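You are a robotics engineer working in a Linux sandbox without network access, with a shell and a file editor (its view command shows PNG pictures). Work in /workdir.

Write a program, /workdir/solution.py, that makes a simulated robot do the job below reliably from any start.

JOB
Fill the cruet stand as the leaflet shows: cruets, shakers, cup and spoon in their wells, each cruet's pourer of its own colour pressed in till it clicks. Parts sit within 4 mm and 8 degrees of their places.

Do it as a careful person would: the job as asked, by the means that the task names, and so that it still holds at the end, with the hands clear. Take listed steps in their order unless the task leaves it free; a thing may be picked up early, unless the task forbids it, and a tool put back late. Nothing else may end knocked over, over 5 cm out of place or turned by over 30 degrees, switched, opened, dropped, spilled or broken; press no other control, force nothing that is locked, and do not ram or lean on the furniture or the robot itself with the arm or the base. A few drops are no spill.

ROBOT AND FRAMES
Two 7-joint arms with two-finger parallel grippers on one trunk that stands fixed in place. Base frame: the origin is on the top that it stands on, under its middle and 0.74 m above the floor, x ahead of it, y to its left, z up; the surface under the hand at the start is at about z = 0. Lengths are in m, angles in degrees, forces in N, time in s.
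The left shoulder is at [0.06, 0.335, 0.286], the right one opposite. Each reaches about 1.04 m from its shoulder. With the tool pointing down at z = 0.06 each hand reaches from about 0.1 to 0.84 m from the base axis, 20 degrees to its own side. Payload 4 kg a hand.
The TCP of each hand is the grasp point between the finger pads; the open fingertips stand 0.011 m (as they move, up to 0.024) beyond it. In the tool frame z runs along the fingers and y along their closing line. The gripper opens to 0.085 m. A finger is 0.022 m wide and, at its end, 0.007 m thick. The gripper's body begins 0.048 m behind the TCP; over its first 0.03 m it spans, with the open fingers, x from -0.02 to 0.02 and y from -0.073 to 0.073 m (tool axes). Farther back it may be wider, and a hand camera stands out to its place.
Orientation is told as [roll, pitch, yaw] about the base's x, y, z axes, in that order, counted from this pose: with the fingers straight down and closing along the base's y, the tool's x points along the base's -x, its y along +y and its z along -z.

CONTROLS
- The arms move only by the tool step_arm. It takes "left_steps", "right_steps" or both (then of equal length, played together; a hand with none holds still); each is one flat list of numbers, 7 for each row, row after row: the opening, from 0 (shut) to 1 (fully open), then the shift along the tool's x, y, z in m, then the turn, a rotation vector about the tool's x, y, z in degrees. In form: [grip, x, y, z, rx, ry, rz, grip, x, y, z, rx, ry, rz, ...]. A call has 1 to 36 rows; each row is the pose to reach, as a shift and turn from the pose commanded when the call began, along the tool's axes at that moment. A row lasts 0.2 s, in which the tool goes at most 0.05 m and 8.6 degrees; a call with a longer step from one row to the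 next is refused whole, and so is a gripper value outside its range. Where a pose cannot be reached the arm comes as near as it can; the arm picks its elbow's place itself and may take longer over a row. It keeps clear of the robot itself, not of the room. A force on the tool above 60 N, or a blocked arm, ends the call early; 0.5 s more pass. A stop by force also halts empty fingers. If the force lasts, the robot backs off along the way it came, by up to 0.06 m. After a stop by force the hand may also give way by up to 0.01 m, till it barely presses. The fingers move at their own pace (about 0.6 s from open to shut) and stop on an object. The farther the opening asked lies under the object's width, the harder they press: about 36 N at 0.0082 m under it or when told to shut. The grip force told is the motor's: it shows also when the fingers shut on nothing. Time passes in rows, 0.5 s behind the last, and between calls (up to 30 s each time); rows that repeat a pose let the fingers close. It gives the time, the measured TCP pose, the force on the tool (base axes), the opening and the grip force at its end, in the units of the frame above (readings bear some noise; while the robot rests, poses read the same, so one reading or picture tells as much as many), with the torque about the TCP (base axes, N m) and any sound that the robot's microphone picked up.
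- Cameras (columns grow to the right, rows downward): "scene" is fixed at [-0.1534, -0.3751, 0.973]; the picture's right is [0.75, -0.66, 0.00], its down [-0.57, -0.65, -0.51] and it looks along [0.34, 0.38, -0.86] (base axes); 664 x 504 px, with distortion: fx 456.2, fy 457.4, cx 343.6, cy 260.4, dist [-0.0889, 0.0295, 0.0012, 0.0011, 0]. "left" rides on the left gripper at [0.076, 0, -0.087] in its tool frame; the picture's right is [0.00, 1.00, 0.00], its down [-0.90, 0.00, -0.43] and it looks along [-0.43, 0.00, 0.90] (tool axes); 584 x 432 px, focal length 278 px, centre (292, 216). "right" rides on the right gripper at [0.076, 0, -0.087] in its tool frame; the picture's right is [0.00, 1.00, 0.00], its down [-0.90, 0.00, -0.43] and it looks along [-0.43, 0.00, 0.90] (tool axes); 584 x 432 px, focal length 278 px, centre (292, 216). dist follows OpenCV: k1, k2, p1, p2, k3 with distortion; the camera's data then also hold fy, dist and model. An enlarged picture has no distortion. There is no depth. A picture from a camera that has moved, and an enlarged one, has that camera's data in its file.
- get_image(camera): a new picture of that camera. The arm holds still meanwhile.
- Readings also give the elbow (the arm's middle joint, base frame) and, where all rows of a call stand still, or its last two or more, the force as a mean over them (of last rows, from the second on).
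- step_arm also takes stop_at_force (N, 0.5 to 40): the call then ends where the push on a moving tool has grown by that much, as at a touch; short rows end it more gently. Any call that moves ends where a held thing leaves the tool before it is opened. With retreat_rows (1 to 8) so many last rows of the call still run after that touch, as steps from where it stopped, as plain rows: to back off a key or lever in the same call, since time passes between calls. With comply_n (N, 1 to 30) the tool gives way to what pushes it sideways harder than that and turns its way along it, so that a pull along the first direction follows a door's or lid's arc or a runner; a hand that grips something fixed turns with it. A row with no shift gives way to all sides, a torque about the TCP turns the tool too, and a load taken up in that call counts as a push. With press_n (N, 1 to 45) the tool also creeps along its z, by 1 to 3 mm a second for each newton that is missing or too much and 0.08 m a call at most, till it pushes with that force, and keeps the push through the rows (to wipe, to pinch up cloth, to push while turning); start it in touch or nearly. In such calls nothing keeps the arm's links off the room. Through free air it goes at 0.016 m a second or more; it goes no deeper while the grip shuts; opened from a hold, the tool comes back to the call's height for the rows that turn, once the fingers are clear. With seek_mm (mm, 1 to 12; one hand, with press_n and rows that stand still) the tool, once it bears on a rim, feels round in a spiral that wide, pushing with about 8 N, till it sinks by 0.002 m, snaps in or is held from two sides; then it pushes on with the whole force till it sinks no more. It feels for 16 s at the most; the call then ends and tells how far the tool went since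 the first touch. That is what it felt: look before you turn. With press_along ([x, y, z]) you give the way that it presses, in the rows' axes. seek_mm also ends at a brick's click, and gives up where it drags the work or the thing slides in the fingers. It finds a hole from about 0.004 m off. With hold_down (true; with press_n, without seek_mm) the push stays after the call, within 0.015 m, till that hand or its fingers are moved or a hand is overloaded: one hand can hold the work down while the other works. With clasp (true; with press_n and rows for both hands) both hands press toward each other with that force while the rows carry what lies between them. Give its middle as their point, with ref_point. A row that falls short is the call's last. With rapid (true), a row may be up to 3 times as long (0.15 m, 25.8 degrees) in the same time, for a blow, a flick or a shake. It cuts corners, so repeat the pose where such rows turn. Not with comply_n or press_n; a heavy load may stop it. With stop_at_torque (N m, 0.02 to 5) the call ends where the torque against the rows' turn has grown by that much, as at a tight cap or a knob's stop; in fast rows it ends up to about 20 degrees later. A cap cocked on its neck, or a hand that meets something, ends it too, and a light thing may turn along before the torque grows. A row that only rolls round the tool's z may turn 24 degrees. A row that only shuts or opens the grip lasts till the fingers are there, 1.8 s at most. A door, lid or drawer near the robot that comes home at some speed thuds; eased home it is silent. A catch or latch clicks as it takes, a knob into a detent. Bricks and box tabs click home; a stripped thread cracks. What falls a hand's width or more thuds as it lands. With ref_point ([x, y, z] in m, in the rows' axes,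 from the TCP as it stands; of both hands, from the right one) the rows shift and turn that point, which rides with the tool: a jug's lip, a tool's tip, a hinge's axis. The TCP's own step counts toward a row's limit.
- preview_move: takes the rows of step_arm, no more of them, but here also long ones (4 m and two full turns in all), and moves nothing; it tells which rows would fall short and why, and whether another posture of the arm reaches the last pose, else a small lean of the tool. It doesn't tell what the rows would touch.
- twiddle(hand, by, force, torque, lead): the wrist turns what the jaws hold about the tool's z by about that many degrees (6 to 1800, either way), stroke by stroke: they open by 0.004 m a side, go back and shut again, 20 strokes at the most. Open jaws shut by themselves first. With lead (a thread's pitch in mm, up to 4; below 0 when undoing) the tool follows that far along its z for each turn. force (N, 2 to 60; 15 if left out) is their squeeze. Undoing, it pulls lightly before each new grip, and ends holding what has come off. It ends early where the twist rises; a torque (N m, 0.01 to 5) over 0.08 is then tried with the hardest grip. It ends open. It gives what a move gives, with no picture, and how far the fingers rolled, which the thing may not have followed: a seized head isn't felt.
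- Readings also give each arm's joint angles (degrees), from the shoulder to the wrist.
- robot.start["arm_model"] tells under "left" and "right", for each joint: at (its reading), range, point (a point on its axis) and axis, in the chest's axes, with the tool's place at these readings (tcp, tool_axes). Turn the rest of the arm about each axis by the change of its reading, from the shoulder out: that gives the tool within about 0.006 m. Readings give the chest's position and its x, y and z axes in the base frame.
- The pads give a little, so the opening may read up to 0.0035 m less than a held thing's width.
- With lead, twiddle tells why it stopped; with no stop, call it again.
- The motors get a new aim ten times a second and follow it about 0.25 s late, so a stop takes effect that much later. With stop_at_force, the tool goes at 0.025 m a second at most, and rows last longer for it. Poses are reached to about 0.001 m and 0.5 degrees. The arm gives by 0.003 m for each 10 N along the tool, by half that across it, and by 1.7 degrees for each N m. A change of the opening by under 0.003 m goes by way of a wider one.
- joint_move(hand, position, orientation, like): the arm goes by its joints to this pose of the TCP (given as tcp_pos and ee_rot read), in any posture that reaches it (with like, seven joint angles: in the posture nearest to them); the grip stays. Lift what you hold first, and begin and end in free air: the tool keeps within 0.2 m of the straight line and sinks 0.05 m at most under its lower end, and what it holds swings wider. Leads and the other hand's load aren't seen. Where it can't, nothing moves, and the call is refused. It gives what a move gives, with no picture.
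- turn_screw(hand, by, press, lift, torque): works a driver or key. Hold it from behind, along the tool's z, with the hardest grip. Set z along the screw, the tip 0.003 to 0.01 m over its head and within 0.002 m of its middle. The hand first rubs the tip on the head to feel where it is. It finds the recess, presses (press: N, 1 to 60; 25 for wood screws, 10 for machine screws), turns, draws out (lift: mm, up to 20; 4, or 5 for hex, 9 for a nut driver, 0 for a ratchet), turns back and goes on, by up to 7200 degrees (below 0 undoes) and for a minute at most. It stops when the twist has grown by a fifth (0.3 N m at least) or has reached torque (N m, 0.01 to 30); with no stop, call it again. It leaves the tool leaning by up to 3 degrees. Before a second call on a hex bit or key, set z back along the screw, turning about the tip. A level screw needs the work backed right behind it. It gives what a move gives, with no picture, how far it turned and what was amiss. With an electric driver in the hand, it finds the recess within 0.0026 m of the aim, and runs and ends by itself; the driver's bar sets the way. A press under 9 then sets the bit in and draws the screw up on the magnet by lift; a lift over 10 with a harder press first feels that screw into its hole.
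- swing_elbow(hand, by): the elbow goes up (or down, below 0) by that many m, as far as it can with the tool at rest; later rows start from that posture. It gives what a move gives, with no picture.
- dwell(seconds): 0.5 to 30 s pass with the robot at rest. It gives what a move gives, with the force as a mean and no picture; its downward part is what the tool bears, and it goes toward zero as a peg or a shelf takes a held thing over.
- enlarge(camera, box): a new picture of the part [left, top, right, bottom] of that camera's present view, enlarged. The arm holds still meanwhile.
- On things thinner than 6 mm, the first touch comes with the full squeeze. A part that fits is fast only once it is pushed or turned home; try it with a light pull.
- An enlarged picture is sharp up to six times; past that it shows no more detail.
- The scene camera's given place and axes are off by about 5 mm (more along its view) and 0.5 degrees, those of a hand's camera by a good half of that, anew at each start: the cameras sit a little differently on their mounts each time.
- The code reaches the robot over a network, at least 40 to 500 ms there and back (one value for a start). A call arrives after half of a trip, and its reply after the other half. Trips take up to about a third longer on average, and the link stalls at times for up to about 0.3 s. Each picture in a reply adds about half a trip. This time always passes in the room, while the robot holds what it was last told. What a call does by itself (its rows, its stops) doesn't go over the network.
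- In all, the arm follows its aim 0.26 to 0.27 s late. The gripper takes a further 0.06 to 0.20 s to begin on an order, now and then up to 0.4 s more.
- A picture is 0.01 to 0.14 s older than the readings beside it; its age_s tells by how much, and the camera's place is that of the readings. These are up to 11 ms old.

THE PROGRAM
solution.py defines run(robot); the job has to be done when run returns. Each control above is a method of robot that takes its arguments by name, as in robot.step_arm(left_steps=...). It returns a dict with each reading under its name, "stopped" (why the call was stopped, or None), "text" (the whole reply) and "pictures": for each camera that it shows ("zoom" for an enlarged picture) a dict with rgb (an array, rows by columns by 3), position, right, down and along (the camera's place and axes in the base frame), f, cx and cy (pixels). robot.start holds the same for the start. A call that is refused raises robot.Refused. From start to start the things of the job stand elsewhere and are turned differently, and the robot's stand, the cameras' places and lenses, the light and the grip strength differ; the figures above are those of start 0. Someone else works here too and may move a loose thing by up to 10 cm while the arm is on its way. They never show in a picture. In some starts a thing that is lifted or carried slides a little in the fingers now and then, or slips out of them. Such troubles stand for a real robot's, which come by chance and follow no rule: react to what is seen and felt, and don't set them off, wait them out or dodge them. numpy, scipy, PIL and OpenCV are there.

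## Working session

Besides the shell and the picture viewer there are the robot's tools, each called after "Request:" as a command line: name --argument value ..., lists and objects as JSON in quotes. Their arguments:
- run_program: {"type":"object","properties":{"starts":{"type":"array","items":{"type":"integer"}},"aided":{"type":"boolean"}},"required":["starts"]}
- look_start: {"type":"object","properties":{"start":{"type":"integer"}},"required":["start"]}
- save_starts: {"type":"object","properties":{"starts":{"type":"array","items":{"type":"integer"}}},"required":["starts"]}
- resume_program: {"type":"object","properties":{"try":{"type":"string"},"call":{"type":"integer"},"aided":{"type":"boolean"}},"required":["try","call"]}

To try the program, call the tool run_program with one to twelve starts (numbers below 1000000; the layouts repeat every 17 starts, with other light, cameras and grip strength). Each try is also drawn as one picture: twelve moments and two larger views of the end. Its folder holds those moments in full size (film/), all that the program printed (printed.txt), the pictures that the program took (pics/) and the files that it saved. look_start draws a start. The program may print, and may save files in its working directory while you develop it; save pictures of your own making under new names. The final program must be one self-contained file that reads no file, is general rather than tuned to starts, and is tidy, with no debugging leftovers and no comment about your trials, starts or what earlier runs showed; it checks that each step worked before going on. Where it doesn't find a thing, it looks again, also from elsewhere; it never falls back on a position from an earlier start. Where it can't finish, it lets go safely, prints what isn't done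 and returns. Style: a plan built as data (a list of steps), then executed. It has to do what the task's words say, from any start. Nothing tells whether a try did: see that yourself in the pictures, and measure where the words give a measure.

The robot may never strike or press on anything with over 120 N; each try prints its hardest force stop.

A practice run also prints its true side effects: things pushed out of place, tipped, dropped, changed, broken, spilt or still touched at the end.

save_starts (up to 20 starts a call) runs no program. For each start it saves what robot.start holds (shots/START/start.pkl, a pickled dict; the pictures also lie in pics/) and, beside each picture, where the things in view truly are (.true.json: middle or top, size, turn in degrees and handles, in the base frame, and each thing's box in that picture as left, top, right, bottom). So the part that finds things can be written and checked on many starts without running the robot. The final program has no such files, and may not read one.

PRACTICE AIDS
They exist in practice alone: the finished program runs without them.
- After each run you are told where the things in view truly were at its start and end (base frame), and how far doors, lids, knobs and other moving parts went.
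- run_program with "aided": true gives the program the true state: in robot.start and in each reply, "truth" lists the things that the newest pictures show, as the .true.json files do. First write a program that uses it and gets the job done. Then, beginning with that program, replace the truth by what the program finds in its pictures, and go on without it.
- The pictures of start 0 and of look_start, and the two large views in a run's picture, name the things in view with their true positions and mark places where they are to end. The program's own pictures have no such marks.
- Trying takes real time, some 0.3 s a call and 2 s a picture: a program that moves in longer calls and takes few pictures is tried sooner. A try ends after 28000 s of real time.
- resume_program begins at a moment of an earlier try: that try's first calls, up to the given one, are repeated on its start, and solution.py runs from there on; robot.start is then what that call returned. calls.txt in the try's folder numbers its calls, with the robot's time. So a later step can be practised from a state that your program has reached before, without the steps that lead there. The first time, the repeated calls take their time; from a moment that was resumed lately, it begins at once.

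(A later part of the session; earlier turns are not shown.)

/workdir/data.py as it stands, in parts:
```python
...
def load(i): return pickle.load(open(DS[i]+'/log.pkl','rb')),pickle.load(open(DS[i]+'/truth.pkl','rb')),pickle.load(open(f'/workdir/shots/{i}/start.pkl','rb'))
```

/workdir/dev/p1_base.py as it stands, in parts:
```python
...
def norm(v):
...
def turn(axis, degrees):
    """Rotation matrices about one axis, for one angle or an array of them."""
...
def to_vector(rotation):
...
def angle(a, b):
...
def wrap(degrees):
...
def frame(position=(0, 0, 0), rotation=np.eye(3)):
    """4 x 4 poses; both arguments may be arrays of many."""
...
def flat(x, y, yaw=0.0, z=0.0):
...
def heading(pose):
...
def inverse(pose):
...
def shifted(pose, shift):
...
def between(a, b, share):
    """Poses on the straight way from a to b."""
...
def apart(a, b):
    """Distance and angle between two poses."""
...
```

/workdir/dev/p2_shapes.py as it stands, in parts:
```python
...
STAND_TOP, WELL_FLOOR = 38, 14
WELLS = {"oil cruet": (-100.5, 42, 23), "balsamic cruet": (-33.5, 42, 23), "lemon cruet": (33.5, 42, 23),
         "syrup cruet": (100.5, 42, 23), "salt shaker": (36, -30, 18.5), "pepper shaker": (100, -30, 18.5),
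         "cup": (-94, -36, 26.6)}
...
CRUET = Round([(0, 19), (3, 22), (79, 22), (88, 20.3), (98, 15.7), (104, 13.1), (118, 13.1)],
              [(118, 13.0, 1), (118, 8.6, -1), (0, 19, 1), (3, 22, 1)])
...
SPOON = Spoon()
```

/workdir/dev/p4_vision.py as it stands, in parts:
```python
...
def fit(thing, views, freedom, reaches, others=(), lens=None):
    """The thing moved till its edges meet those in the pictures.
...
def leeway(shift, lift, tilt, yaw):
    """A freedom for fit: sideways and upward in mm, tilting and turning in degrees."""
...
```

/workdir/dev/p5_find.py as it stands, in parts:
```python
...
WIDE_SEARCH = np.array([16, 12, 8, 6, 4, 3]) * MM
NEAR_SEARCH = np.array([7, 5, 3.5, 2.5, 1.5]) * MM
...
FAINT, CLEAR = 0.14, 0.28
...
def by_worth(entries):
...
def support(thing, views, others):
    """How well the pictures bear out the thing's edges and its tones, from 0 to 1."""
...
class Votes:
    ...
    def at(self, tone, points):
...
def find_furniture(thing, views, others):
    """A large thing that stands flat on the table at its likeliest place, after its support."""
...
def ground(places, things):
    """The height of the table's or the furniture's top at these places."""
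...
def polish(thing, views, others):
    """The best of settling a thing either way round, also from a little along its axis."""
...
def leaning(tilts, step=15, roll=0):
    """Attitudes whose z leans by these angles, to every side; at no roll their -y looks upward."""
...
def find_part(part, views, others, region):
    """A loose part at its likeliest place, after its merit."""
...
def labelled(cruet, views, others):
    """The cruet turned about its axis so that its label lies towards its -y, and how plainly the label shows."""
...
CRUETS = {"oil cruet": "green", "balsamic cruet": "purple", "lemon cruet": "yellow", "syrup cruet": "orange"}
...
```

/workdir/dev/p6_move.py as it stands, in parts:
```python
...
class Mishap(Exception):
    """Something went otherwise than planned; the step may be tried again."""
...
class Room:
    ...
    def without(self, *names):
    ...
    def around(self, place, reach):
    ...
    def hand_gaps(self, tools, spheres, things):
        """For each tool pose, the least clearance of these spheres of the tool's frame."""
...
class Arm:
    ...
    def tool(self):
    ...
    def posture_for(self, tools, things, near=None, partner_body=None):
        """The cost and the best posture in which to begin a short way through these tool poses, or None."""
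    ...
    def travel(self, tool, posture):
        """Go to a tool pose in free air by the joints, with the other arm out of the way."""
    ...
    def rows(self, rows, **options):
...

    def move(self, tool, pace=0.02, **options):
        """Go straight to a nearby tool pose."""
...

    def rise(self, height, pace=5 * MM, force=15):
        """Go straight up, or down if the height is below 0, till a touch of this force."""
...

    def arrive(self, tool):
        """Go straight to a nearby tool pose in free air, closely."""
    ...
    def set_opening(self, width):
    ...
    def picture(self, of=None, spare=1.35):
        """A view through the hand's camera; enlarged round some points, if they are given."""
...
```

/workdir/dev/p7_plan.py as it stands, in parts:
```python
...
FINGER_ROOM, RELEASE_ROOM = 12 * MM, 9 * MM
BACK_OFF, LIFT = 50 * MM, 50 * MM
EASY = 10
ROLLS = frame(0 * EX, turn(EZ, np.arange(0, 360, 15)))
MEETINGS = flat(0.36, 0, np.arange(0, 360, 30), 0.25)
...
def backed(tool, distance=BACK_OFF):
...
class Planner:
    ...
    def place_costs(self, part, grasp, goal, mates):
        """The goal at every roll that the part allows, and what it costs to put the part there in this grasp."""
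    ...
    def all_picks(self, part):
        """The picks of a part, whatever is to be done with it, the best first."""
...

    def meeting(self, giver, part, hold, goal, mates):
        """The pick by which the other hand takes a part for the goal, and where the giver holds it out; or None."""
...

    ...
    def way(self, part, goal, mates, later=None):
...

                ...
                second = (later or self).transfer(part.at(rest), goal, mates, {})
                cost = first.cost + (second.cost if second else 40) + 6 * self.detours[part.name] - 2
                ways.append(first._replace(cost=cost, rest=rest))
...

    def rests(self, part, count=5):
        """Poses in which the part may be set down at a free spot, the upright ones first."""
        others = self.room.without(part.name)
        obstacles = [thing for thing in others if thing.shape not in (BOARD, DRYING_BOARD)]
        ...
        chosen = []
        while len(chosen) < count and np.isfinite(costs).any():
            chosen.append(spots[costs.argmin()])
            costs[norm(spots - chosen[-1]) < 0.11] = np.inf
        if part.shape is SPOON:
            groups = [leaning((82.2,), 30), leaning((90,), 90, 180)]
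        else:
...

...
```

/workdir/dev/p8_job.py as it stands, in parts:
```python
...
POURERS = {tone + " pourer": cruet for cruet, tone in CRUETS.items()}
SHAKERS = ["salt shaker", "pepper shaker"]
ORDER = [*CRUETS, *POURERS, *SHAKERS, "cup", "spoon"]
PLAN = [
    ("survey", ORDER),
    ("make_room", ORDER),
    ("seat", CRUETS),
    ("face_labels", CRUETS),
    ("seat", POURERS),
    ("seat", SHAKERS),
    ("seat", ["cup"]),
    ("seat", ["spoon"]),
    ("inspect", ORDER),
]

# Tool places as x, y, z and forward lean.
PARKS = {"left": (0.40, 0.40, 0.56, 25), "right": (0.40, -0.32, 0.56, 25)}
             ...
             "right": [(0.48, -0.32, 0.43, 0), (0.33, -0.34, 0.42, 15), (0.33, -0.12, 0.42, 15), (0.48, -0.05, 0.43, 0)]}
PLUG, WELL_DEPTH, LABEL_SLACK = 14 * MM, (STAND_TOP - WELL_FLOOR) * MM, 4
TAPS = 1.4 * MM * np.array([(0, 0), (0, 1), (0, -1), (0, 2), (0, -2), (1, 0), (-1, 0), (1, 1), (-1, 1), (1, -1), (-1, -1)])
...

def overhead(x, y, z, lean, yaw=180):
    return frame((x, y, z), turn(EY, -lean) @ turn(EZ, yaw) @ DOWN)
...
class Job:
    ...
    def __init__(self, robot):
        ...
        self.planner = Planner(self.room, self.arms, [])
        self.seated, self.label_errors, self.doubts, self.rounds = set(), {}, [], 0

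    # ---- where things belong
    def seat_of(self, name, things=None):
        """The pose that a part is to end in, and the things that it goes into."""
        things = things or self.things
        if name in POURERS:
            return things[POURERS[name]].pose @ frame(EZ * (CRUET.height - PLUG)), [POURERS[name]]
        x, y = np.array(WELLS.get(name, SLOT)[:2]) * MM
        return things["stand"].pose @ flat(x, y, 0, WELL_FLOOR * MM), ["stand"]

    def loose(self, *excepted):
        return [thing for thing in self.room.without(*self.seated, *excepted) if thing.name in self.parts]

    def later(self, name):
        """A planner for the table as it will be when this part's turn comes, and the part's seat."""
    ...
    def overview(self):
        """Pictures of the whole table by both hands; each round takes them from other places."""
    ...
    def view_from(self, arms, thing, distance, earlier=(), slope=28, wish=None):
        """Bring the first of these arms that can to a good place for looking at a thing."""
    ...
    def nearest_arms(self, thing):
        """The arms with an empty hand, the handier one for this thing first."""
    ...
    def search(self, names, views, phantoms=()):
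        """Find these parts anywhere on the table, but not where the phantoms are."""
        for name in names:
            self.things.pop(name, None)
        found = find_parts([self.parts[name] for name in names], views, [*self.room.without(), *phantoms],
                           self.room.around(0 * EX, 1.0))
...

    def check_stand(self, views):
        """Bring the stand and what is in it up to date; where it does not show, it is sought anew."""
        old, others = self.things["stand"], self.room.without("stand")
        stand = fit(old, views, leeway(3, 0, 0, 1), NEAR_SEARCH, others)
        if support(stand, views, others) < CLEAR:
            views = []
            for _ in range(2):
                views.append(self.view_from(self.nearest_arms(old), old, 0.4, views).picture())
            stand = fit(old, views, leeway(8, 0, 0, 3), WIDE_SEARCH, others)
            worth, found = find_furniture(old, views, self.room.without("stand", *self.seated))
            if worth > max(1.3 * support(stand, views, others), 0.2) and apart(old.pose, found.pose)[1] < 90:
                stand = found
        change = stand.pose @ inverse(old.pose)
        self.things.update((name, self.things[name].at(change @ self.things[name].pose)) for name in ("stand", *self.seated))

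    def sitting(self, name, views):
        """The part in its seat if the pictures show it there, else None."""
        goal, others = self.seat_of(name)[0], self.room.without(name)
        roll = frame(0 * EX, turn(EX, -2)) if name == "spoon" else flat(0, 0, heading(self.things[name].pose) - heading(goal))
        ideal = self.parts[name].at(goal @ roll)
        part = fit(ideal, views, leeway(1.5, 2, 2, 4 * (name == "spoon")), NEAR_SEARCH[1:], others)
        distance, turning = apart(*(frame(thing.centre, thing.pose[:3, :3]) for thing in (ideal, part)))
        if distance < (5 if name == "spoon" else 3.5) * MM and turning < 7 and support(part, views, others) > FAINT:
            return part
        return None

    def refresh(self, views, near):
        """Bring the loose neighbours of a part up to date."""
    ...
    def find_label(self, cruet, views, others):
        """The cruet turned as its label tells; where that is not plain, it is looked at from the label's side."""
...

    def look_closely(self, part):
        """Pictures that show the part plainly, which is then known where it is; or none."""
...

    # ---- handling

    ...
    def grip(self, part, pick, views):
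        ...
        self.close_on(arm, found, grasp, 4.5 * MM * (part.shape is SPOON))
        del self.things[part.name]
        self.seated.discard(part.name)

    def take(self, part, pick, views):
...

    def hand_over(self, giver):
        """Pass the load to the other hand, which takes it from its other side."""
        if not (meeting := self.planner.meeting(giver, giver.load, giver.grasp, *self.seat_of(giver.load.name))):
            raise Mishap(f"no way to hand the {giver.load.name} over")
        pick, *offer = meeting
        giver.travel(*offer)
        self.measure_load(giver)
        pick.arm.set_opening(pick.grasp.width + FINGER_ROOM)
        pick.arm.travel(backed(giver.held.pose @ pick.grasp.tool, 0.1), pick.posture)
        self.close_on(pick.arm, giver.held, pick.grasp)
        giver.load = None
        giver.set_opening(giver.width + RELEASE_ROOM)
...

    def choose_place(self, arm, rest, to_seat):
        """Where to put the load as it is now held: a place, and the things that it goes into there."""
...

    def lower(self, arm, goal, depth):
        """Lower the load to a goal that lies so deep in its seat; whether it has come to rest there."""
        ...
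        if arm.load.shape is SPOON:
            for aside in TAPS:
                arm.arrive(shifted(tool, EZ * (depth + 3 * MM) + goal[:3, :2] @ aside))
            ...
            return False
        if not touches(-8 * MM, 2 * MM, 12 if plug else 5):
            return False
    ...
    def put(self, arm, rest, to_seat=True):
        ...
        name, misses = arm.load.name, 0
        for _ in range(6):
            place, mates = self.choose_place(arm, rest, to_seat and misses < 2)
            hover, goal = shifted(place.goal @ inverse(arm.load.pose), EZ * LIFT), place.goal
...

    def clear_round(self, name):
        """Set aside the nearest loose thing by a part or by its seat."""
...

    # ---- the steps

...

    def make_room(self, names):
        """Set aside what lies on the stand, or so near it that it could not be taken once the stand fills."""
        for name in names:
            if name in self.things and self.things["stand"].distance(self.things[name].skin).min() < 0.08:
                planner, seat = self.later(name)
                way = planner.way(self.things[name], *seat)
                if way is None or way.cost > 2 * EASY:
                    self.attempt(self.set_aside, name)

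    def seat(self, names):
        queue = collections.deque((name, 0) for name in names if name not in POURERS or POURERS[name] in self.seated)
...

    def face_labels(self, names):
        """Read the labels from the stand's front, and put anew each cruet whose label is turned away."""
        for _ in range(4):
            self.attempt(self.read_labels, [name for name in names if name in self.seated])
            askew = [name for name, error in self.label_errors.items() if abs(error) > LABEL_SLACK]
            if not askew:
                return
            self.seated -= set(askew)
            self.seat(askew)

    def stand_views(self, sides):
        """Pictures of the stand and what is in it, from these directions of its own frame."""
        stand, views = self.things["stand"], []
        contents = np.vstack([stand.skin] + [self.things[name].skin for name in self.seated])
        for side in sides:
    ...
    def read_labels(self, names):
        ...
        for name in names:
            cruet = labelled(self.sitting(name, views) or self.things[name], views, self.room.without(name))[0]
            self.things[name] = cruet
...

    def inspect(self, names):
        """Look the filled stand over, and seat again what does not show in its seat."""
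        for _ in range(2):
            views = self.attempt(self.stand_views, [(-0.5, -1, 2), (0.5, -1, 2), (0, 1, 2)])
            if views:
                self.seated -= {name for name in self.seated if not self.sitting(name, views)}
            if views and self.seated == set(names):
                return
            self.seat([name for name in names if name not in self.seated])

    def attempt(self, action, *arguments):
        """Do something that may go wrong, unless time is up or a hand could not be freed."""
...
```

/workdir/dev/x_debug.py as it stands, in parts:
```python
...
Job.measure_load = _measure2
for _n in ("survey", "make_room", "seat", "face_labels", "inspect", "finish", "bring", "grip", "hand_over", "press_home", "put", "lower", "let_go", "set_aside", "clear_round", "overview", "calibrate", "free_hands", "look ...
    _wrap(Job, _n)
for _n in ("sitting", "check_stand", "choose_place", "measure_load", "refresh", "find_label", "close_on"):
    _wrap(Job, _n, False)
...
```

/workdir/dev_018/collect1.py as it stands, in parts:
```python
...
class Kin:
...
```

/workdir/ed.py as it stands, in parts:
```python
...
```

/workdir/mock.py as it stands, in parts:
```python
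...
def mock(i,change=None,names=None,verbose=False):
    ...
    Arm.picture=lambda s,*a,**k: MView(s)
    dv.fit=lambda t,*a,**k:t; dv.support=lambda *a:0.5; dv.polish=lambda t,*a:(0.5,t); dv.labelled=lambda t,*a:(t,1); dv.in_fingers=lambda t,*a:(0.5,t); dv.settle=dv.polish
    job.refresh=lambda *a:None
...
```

```bash
cd /workdir && python - <<'E'
from ed import *
# ---- arm
cut(P6,'    def move(self, tool, pace=0.02, **options):','    def rise(','''    def through(self, tools, **options):
        """Go through tool poses that lie close together."""
        moves = inverse(self.tool) @ tools
        return self.rows(np.hstack([moves[:, :3, 3], np.degrees(to_vector(moves[:, :3, :3]))]), **options)

    def move(self, tool, pace=0.02, **options):
        """Go straight to a nearby tool pose."""
        distance, turning = apart(self.tool, tool)
        count = int(min(max(distance / pace, turning / 7), 32)) + 1
        return self.through(between(self.tool, tool, np.minimum(np.arange(1, count + 3) / count, 1)), **options)

''')
# ---- planner
sub(P7,'''    def meeting(self, giver''','''    def turning(self, part, goal):
        """The best pick by which a part can be turned where it sits, and its poses on the way; or None.

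        Where no hand can turn it all the way to the goal, a share of the way will do.
        """
        others = self.room.without(part.name)
        for share, pick in itertools.product((1, 0.5, 0.25, 0.12), self.all_picks(part)):
            way = between(part.pose, goal, np.linspace(0, share, 25))
            tools = way[::3] @ pick.grasp.tool
            tools = np.array([backed(tools[0]), *tools, backed(tools[-1])])
            if (self.room.hand_gaps(tools, hand_beads(pick.grasp.width + RELEASE_ROOM), others).min() > 0
                    and (found := pick.arm.posture_for(tools, others))):
                return pick._replace(posture=found[1]), way
        return None

    def meeting(self, giver''')
sub(P7,'EASY = 10\n','EASY, HOPELESS = 10, 60\n')
sub(P7,'(second.cost if second else 40)','(second.cost if second else HOPELESS + 2)')
sub(P7,'''    def rests(self, part, count=5):
        """Poses in which the part may be set down at a free spot, the upright ones first."""
''','''    def rests(self, part, tipping=False):
        """Poses in which the part may be set down at a free spot, the upright ones first; or ones that it tips from."""
''')
sub(P7,'while len(chosen) < count and','while len(chosen) < 5 and')
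sub(P7,'''        if part.shape is SPOON:
            groups = [leaning((82.2,), 30)''','''        if tipping:
            groups = [leaning((tilt,), 45, roll) for tilt in (70, 110, 45, 20) for roll in (0, 180)]
        elif part.shape is SPOON:
            groups = [leaning((82.2,), 30)''')
# ---- job
cut(P8,'PLAN = [','# Tool places','''PLAN = [
    ("survey", ORDER),
    ("make_room", ORDER),
    ("seat", CRUETS),
    ("face_labels", CRUETS),
    ("seat", POURERS),
    ("seat", SHAKERS),
    ("seat", ["cup"]),
    ("seat", ["spoon"]),
    ("inspect", ORDER),
]

''')
cut(P8,'PLUG, WELL_DEPTH, LABEL_SLACK','def overhead','''PLUG, WELL_DEPTH = 14 * MM, (STAND_TOP - WELL_FLOOR) * MM
LABEL_SLACK, LEAN_SLACK = 4, 2.8
TAPS = 1.4 * MM * np.array([(0, 0), (0, 1), (0, -1), (1, 0), (-1, 0), (0, 2), (0, -2), (1, 1), (-1, 1), (1, -1), (-1, -1)])
TRIES, PATIENCE = 10, 5000


''')
sub(P8,'''        self.seated, self.label_errors, self.doubts, self.rounds = set(), {}, [], 0
''','''        self.seated, self.label_errors, self.doubts = set(), {}, []
        self.rounds = self.straightenings = 0
''')
cut(P8,'        if name in POURERS:\n            return things[POURERS','        x, y = np.array(WELLS','''        if cruet := POURERS.get(name):
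            pose = things[cruet].pose if cruet in things else self.seat_of(cruet, things)[0]
            return pose @ frame(EZ * (CRUET.height - PLUG)), [cruet]
''')
cut(P8,'    def loose(self, *excepted):','    def later(','''    def contents(self):
        """The names of the parts that are in the stand, or nearly so."""
        return [name for name in ORDER
                if name in self.things and apart(self.things[name].pose, self.seat_of(name)[0])[0] < 0.016]

    def loose(self, *excepted):
        return [thing for thing in self.room.without(*self.contents(), *excepted) if thing.name in self.parts]

    def forget(self, name):
        self.things.pop(name, None)
        self.seated.discard(name)

''')
sub(P8,'''        for name in names:
            self.things.pop(name, None)
''','''        for name in names:
            self.forget(name)
''')
cut(P8,'    def check_stand(self, views):','    def sitting(','''    def check_stand(self, views):
        """Bring the stand and what is in it up to date; where it does not show, it is sought anew."""
        old, contents = self.things["stand"], self.contents()
        others = self.room.without("stand", *contents)

        def filled(pose):
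            return [self.things[name].at(pose @ inverse(old.pose) @ self.things[name].pose) for name in contents]

        def fitted(pose, freedom, reaches):
            stand = fit(old.at(pose), views, freedom, reaches, others + filled(pose))
            return support(stand, views, others + filled(stand.pose)), stand

        worth, stand = fitted(old.pose, leeway(3, 0, 0, 1), NEAR_SEARCH)
        if worth < CLEAR:
            views = []
            with contextlib.suppress(NoWay):
                for _ in range(2):
                    views.append(self.view_from(self.nearest_arms(old), old, 0.4, views).picture())
            guesses = [old.pose, *find_furniture(old, views, others)[1].pose @ flat(0, 0, np.array([0, 180]))]
            worth, stand = by_worth(fitted(pose, leeway(8, 0, 0, 3), WIDE_SEARCH)
                                    for pose in guesses if apart(pose, old.pose)[1] < 60)
        if worth > FAINT:
            self.things.update((thing.name, thing) for thing in [stand, *filled(stand.pose)])

''')
cut(P8,'    def look_closely(self, part):','    # ---- handling','''    def look_closely(self, name):
        """Pictures that show the part plainly, which is then known where it is; or none."""
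        views = []
        for needed in (None, CLEAR, 0.24, 0.18):
            arm = self.view_from(self.nearest_arms(self.things[name]), self.things[name], 0.26, views)
            views = views[-4:] + [arm.picture(), arm.picture(self.things[name].skin, 1.8)]
            if needed is None:
                continue
            if good := [view for view in views[::2] if view.sees(self.things["stand"].skin).mean() > 0.7]:
                self.check_stand(good)
            part, seat, others = self.things[name], self.seat_of(name)[0], self.room.without(name)
            guesses = [part]
            if norm((part.centre - seat[:3, 3])[:2]) < 0.04:
                if found := self.sitting(name, views):
                    self.things[name] = found
                    return views
                guesses.append(part.at(shifted(seat, EZ * 8 * MM)))
            worth, found = by_worth(polish(guess, views, others) for guess in guesses)
            if worth < CLEAR + 0.08:
                worth, found = by_worth([(worth, found), find_part(part, views, others, self.room.around(part.centre, 0.16))])
            if worth > FAINT:
                self.things[name] = found
            if worth > needed and norm(found.centre - part.centre) < 0.02:
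                if found.shape is CRUET:
                    self.things[name] = self.find_label(found, views, others)
                self.refresh(views[::2], found)
                return views
        return []

    def look(self, name):
        """Pictures of a part from close by; where it is not found, the whole table and then its seat are searched."""
        phantoms = []
        for attempt in range(4):
            if attempt == 3:
                self.things[name] = self.parts[name].at(self.seat_of(name)[0])
            elif attempt or name not in self.things:
                self.search([name], self.overview(), phantoms[1:])
            if name in self.things:
                phantoms.append(self.things[name])
                if views := self.look_closely(name):
                    return views
        self.forget(name)
        raise Mishap(f"the {name} is not to be found")

''')
sub(P8,'''        del self.things[part.name]
        self.seated.discard(part.name)
''','''        self.forget(part.name)
''')
cut(P8,'    def hand_over(self, giver):','        pick.arm.set_opening(pick.grasp.width + FINGER_ROOM)\n        pick.arm.travel(backed(giver','''    def hand_over(self, giver):
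        """Pass the load to the other hand, which takes it from its other side."""
        for _ in range(3):
            if not (meeting := self.planner.meeting(giver, giver.load, giver.grasp, *self.seat_of(giver.load.name))):
                raise Mishap(f"no way to hand the {giver.load.name} over")
            (pick, *offer), planned = meeting, giver.load.pose
            giver.travel(*offer)
            self.measure_load(giver)
            if np.less(apart(planned, giver.load.pose), (8 * MM, 6)).all():
                break
''')
cut(P8,'    def choose_place(self, arm, rest, to_seat):','    def lower(','''    def choose_place(self, arm, rest, to_seat, misses):
        """Where to put the load as it is now held: a place, and the things that it goes into there."""
        part, grasp = arm.load, arm.grasp

        def aside(poses):
            for pose in poses:
                for air in (0, 4 * MM)[:1 + (part.shape is SPOON)]:
                    goals, costs = self.planner.place_costs(part, grasp, shifted(pose, EZ * air), [])
                    if place := self.planner.place(arm, part, grasp, goals, costs):
                        return place, []
            return None

        goal, mates = self.seat_of(part.name)
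        goals, costs = self.planner.place_costs(part, grasp, goal, mates)
        if part.shape is CRUET:
            twist = np.abs(wrap(heading(goals) - heading(goal)))
            costs = costs + 4 * (twist > 1) + twist / 20
        seat = to_seat and self.planner.place(arm, part, grasp, goals, costs)
        if seat and misses < 2 and (rest is None or seat.cost < EASY):
            return seat, mates
        choice = (aside([] if rest is None else [rest]) or aside(self.planner.rests(arm.held)) or seat and (seat, mates)
                  or aside(self.planner.rests(arm.held, tipping=True)))
        if not choice:
            raise Mishap(f"no room to put the {part.name}")
        return choice

''')
cut(P8,'            for aside in TAPS:','        if not touches(-8 * MM, 2 * MM, 12','''            width, top = arm.width, tool[2, 3] + depth
            for aside in TAPS:
                arm.arrive(shifted(tool, EZ * (depth + 3 * MM) + goal[:3, :2] @ aside))
                if not touches(depth - 7 * MM, 0.6 * MM, 2.5):
                    return touches(-8 * MM, 1.2 * MM, 3) and deep()
                if abs(arm.width - width) > MM or arm.tool[2, 3] < top - 4 * MM:
                    break
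                arm.rise(3 * MM)
            return False
''')
sub(P8,'''        for _ in range(6):
            place, mates = self.choose_place(arm, rest, to_seat and misses < 2)''','''        for _ in range(8):
            place, mates = self.choose_place(arm, rest, to_seat, misses)''')
cut(P8,'    def clear_round(self, name):','    # ---- the steps','''    def clear_round(self, things):
        """Set aside the nearest other loose thing by these; whether there was one."""
        points = np.vstack([thing.skin for thing in things])
        near = sorted((thing.distance(points).min(), thing.name) for thing in self.loose(things[0].name))
        return any(self.set_aside(neighbour) for distance, neighbour in near if distance < 0.1)

    def press_home(self, pourer, views):
        """Press a pourer that stands in its cruet from straight above."""
        if not (pick := next(iter(self.planner.all_picks(pourer)), None)):
            raise Mishap(f"no way to press the {pourer.name}")
        self.grip(pourer, pick, views)
        pick.arm.rows(np.zeros((12, 6)), press_n=35, press_along=(pick.arm.tool[:3, :3].T @ -EZ).tolist())
        self.let_go(pick.arm)
        self.confirm(pourer.name)

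    def adjust(self, part, hinge, spin, views):
        """Turn a part where it sits, about a point: grip it, ease it off its floor, turn it and set it down."""
        if not (plan := self.planner.turning(part, frame(hinge, spin) @ shifted(part.pose, -hinge))):
            raise Mishap(f"no way to turn the {part.name}")
        pick, way = plan
        self.grip(part, pick, views)
        tools = shifted(way @ inverse(part.pose) @ pick.arm.tool, EZ * 1.2 * MM)
        if not pick.arm.through(tools, stop_at_force=12)["stopped"]:
            pick.arm.arrive(tools[-1])
        pick.arm.rise(-6 * MM, 0.5 * MM, 2.5)
        self.let_go(pick.arm)

    def turn_label(self, cruet):
        """Turn a cruet in its well so that its label faces the front; one with a pourer is turned by that."""
        name = next((pourer for pourer in self.seated if POURERS.get(pourer) == cruet), cruet)
        views = self.look(name)
        if part := self.sitting(name, views):
            self.adjust(part, part.centre, turn(EZ, -self.label_errors[cruet]), views)
        self.confirm(name)

    def straighten(self, spoon, views):
        """Stand a spoon that has fallen back in its slot against the slot's back wall; whether it had fallen back."""
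        seat = self.seat_of(spoon.name)[0]
        lean = 90 - angle(spoon.pose[:3, 2], seat[:3, 1])
        if abs(lean) < LEAN_SLACK or self.straightenings > 3:
            return False
        self.straightenings += 1
        edge = seat[:3, 3] + seat[:3, :3] @ (0, np.sign(lean) * 2 * MM, WELL_DEPTH)
        self.adjust(spoon, edge, turn(seat[:3, 0], lean), views)
        return True

    def confirm(self, name):
        """Count a part as seated if the hands' cameras show it so from where they are."""
        skin = self.things[name].skin
        self.seated.discard(name)
        if part := self.sitting(name, [arm.picture(skin) for arm in self.arms if not arm.parked]):
            self.things[name] = part
            self.seated.add(name)

    def carry_in(self, part, views, may_wait):
        """Take a loose part to its seat, or a step nearer to it; False if it had better wait for others."""
        name, (goal, mates) = part.name, self.seat_of(part.name)
        way = self.planner.way(part, goal, mates)
        if may_wait and (way is None or way.cost > EASY):
            return False
        if (way is None or way.cost > HOPELESS) and self.clear_round([part.at(goal)] + [part] * (way is None)):
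            return True
        if way is None:
            raise Mishap(f"no way to take the {name}")
        self.take(part, way, views)
        self.planner.detours[name] += way.rest is not None
        arm = self.hand_over(way.arm) if way.relayed else way.arm
        if self.put(arm, way.rest) and name != "spoon" and (name not in POURERS or "snap" in arm.sounds):
            self.confirm(name)
        return True

    def bring(self, name, may_wait):
        """Look at a part and do what is next to seat it; False if it had better wait for the others of its step."""
        views = self.look(name)
        part = self.things[name]
        if name in POURERS and name in self.contents() and angle(part.pose[:3, 2], EZ) < 12:
            self.press_home(part, views)
        elif not self.sitting(name, views):
            return self.carry_in(part, views, may_wait)
        elif name != "spoon" or not self.straighten(part, views):
            self.seated.add(name)
        return True

''')
cut(P8,'    def make_room(self, names):','    def seat(self','''    def make_room(self, names):
        """Set aside what lies on the stand, or so near it that it could not be taken once the stand fills."""
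        for name in names:
            if name in self.things and self.things["stand"].distance(self.things[name].skin).min() < 0.08:
                planner, seat = self.later(name)
                way = planner.way(self.things[name], *seat)
                if way is None or way.cost > 2 * EASY or ground(self.things[name].skin, [self.things["stand"]]).any():
                    self.attempt(self.set_aside, name)

''')
cut(P8,'    def face_labels(self, names):','    def stand_views','''    def face_labels(self, names):
        """Read the labels from the stand's front, and turn each cruet whose label is turned away."""
        for rounds_left in range(5, -1, -1):
            self.attempt(self.read_labels, [name for name in names if name in self.seated])
            askew = [name for name, error in self.label_errors.items() if abs(error) > LABEL_SLACK and name in self.seated]
            if not askew or not rounds_left:
                return
            for name in askew:
                self.attempt(self.turn_label, name)
            self.seat(askew)

''')
sub(P8,'''        contents = np.vstack([stand.skin] + [self.things[name].skin for name in self.seated])''','''        contents = np.vstack([self.things[name].skin for name in ("stand", *self.contents())])''')
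sub(P8,'''            cruet = labelled(self.sitting(name, views) or self.things[name], views, self.room.without(name))[0]''','''            cruet = self.find_label(self.sitting(name, views) or self.things[name], views, self.room.without(name))''')
cut(P8,'    def inspect(self, names):','    def attempt(','''    def inspect(self, names):
        """Look the filled stand over, and put right what is not as it should be."""
        for _ in range(3):
            self.face_labels(CRUETS)
            if views := self.attempt(self.stand_views, [(-0.7, -1, 1.6), (0.7, -1, 1.6), (0, 1, 2)]):
                self.seated -= {name for name in self.seated if not self.sitting(name, views)}
                if self.seated == set(names):
                    return
            self.seat([name for name in names if name not in self.seated])

''')
sub(XD,'"bring", "grip",','"bring", "adjust", "turn_label", "grip",')
sub(XD,'for _n in ("sitting", "check_stand",','for _n in ("sitting", "straighten", "check_stand",')
E
grep -n "def seat(self" -A8 dev/p8_job.py; python - <<'E'
from ed import *
sub('mock.py','dv.in_fingers=lambda t,*a:(0.5,t)','dv.in_fingers=lambda t,*a:t')
E
python mock.py 12 2 2>&1 | tail -20
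```

```text
538:    def seat(self, names):
539-        queue = collections.deque((name, 0) for name in names if name not in POURERS or POURERS[name] in self.seated)
540-        while queue:
541-            name, tries = queue.popleft()
542-            if name not in self.seated and tries < TRIES:
543-                waits = self.attempt(self.bring, name, tries == 0 and len(queue) > 0) is False
544-                (queue.append if waits else queue.appendleft)((name, tries + 1))
545-
546-    def face_labels(self, names):
12 sim583 cpu44 watch 51/51  spo>rest:l75/14 OK
2 sim553 cpu17 watch 0/0  !no way to turn the spoon OK
```

```bash
cd /workdir && ls && wc -l dev/*.py && cat build.sh
```

```text
build.sh
data.py
dev
dev_017
dev_018
dv.py
ed.py
lg.sh
mock.py
mont.py
par.sh
pics
rp.py
runs
shots
solution.py
start0
survey.py
t1.py
t10.py
t11.py
t12.py
t13.py
t14.py
t15.py
t16.py
t17.py
t18.py
t19.py
t2.py
t20.py
t21.py
t22.py
t23.py
t24.py
t25.py
t26.py
t27.py
t28.py
t29.py
t3.py
t30.py
t31.py
t32.py
t33.py
t34.py
t35.py
t4.py
t5.py
t6.py
t7.py
t8.py
t9.py
tmp
    52 dev/base0.py
   131 dev/collect1.py
    51 dev/kin0.py
   102 dev/p1_base.py
   191 dev/p2_shapes.py
   145 dev/p3_arm.py
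   222 dev/p4_vision.py
   334 dev/p5_find.py
   335 dev/p6_move.py
   274 dev/p7_plan.py
   615 dev/p8_job.py
    62 dev/phys1_body.py
   106 dev/scratch_head.py
   210 dev/x_debug.py
    42 dev/x_margin.py
  2872 total
#!/bin/bash
# build.sh [extra files]: concatenates the pieces into solution.py
cd /workdir; cat dev/p[0-9]_*.py "$@" > solution.py; python -c "import ast;ast.parse(open('solution.py').read())" && wc -l solution.py
```

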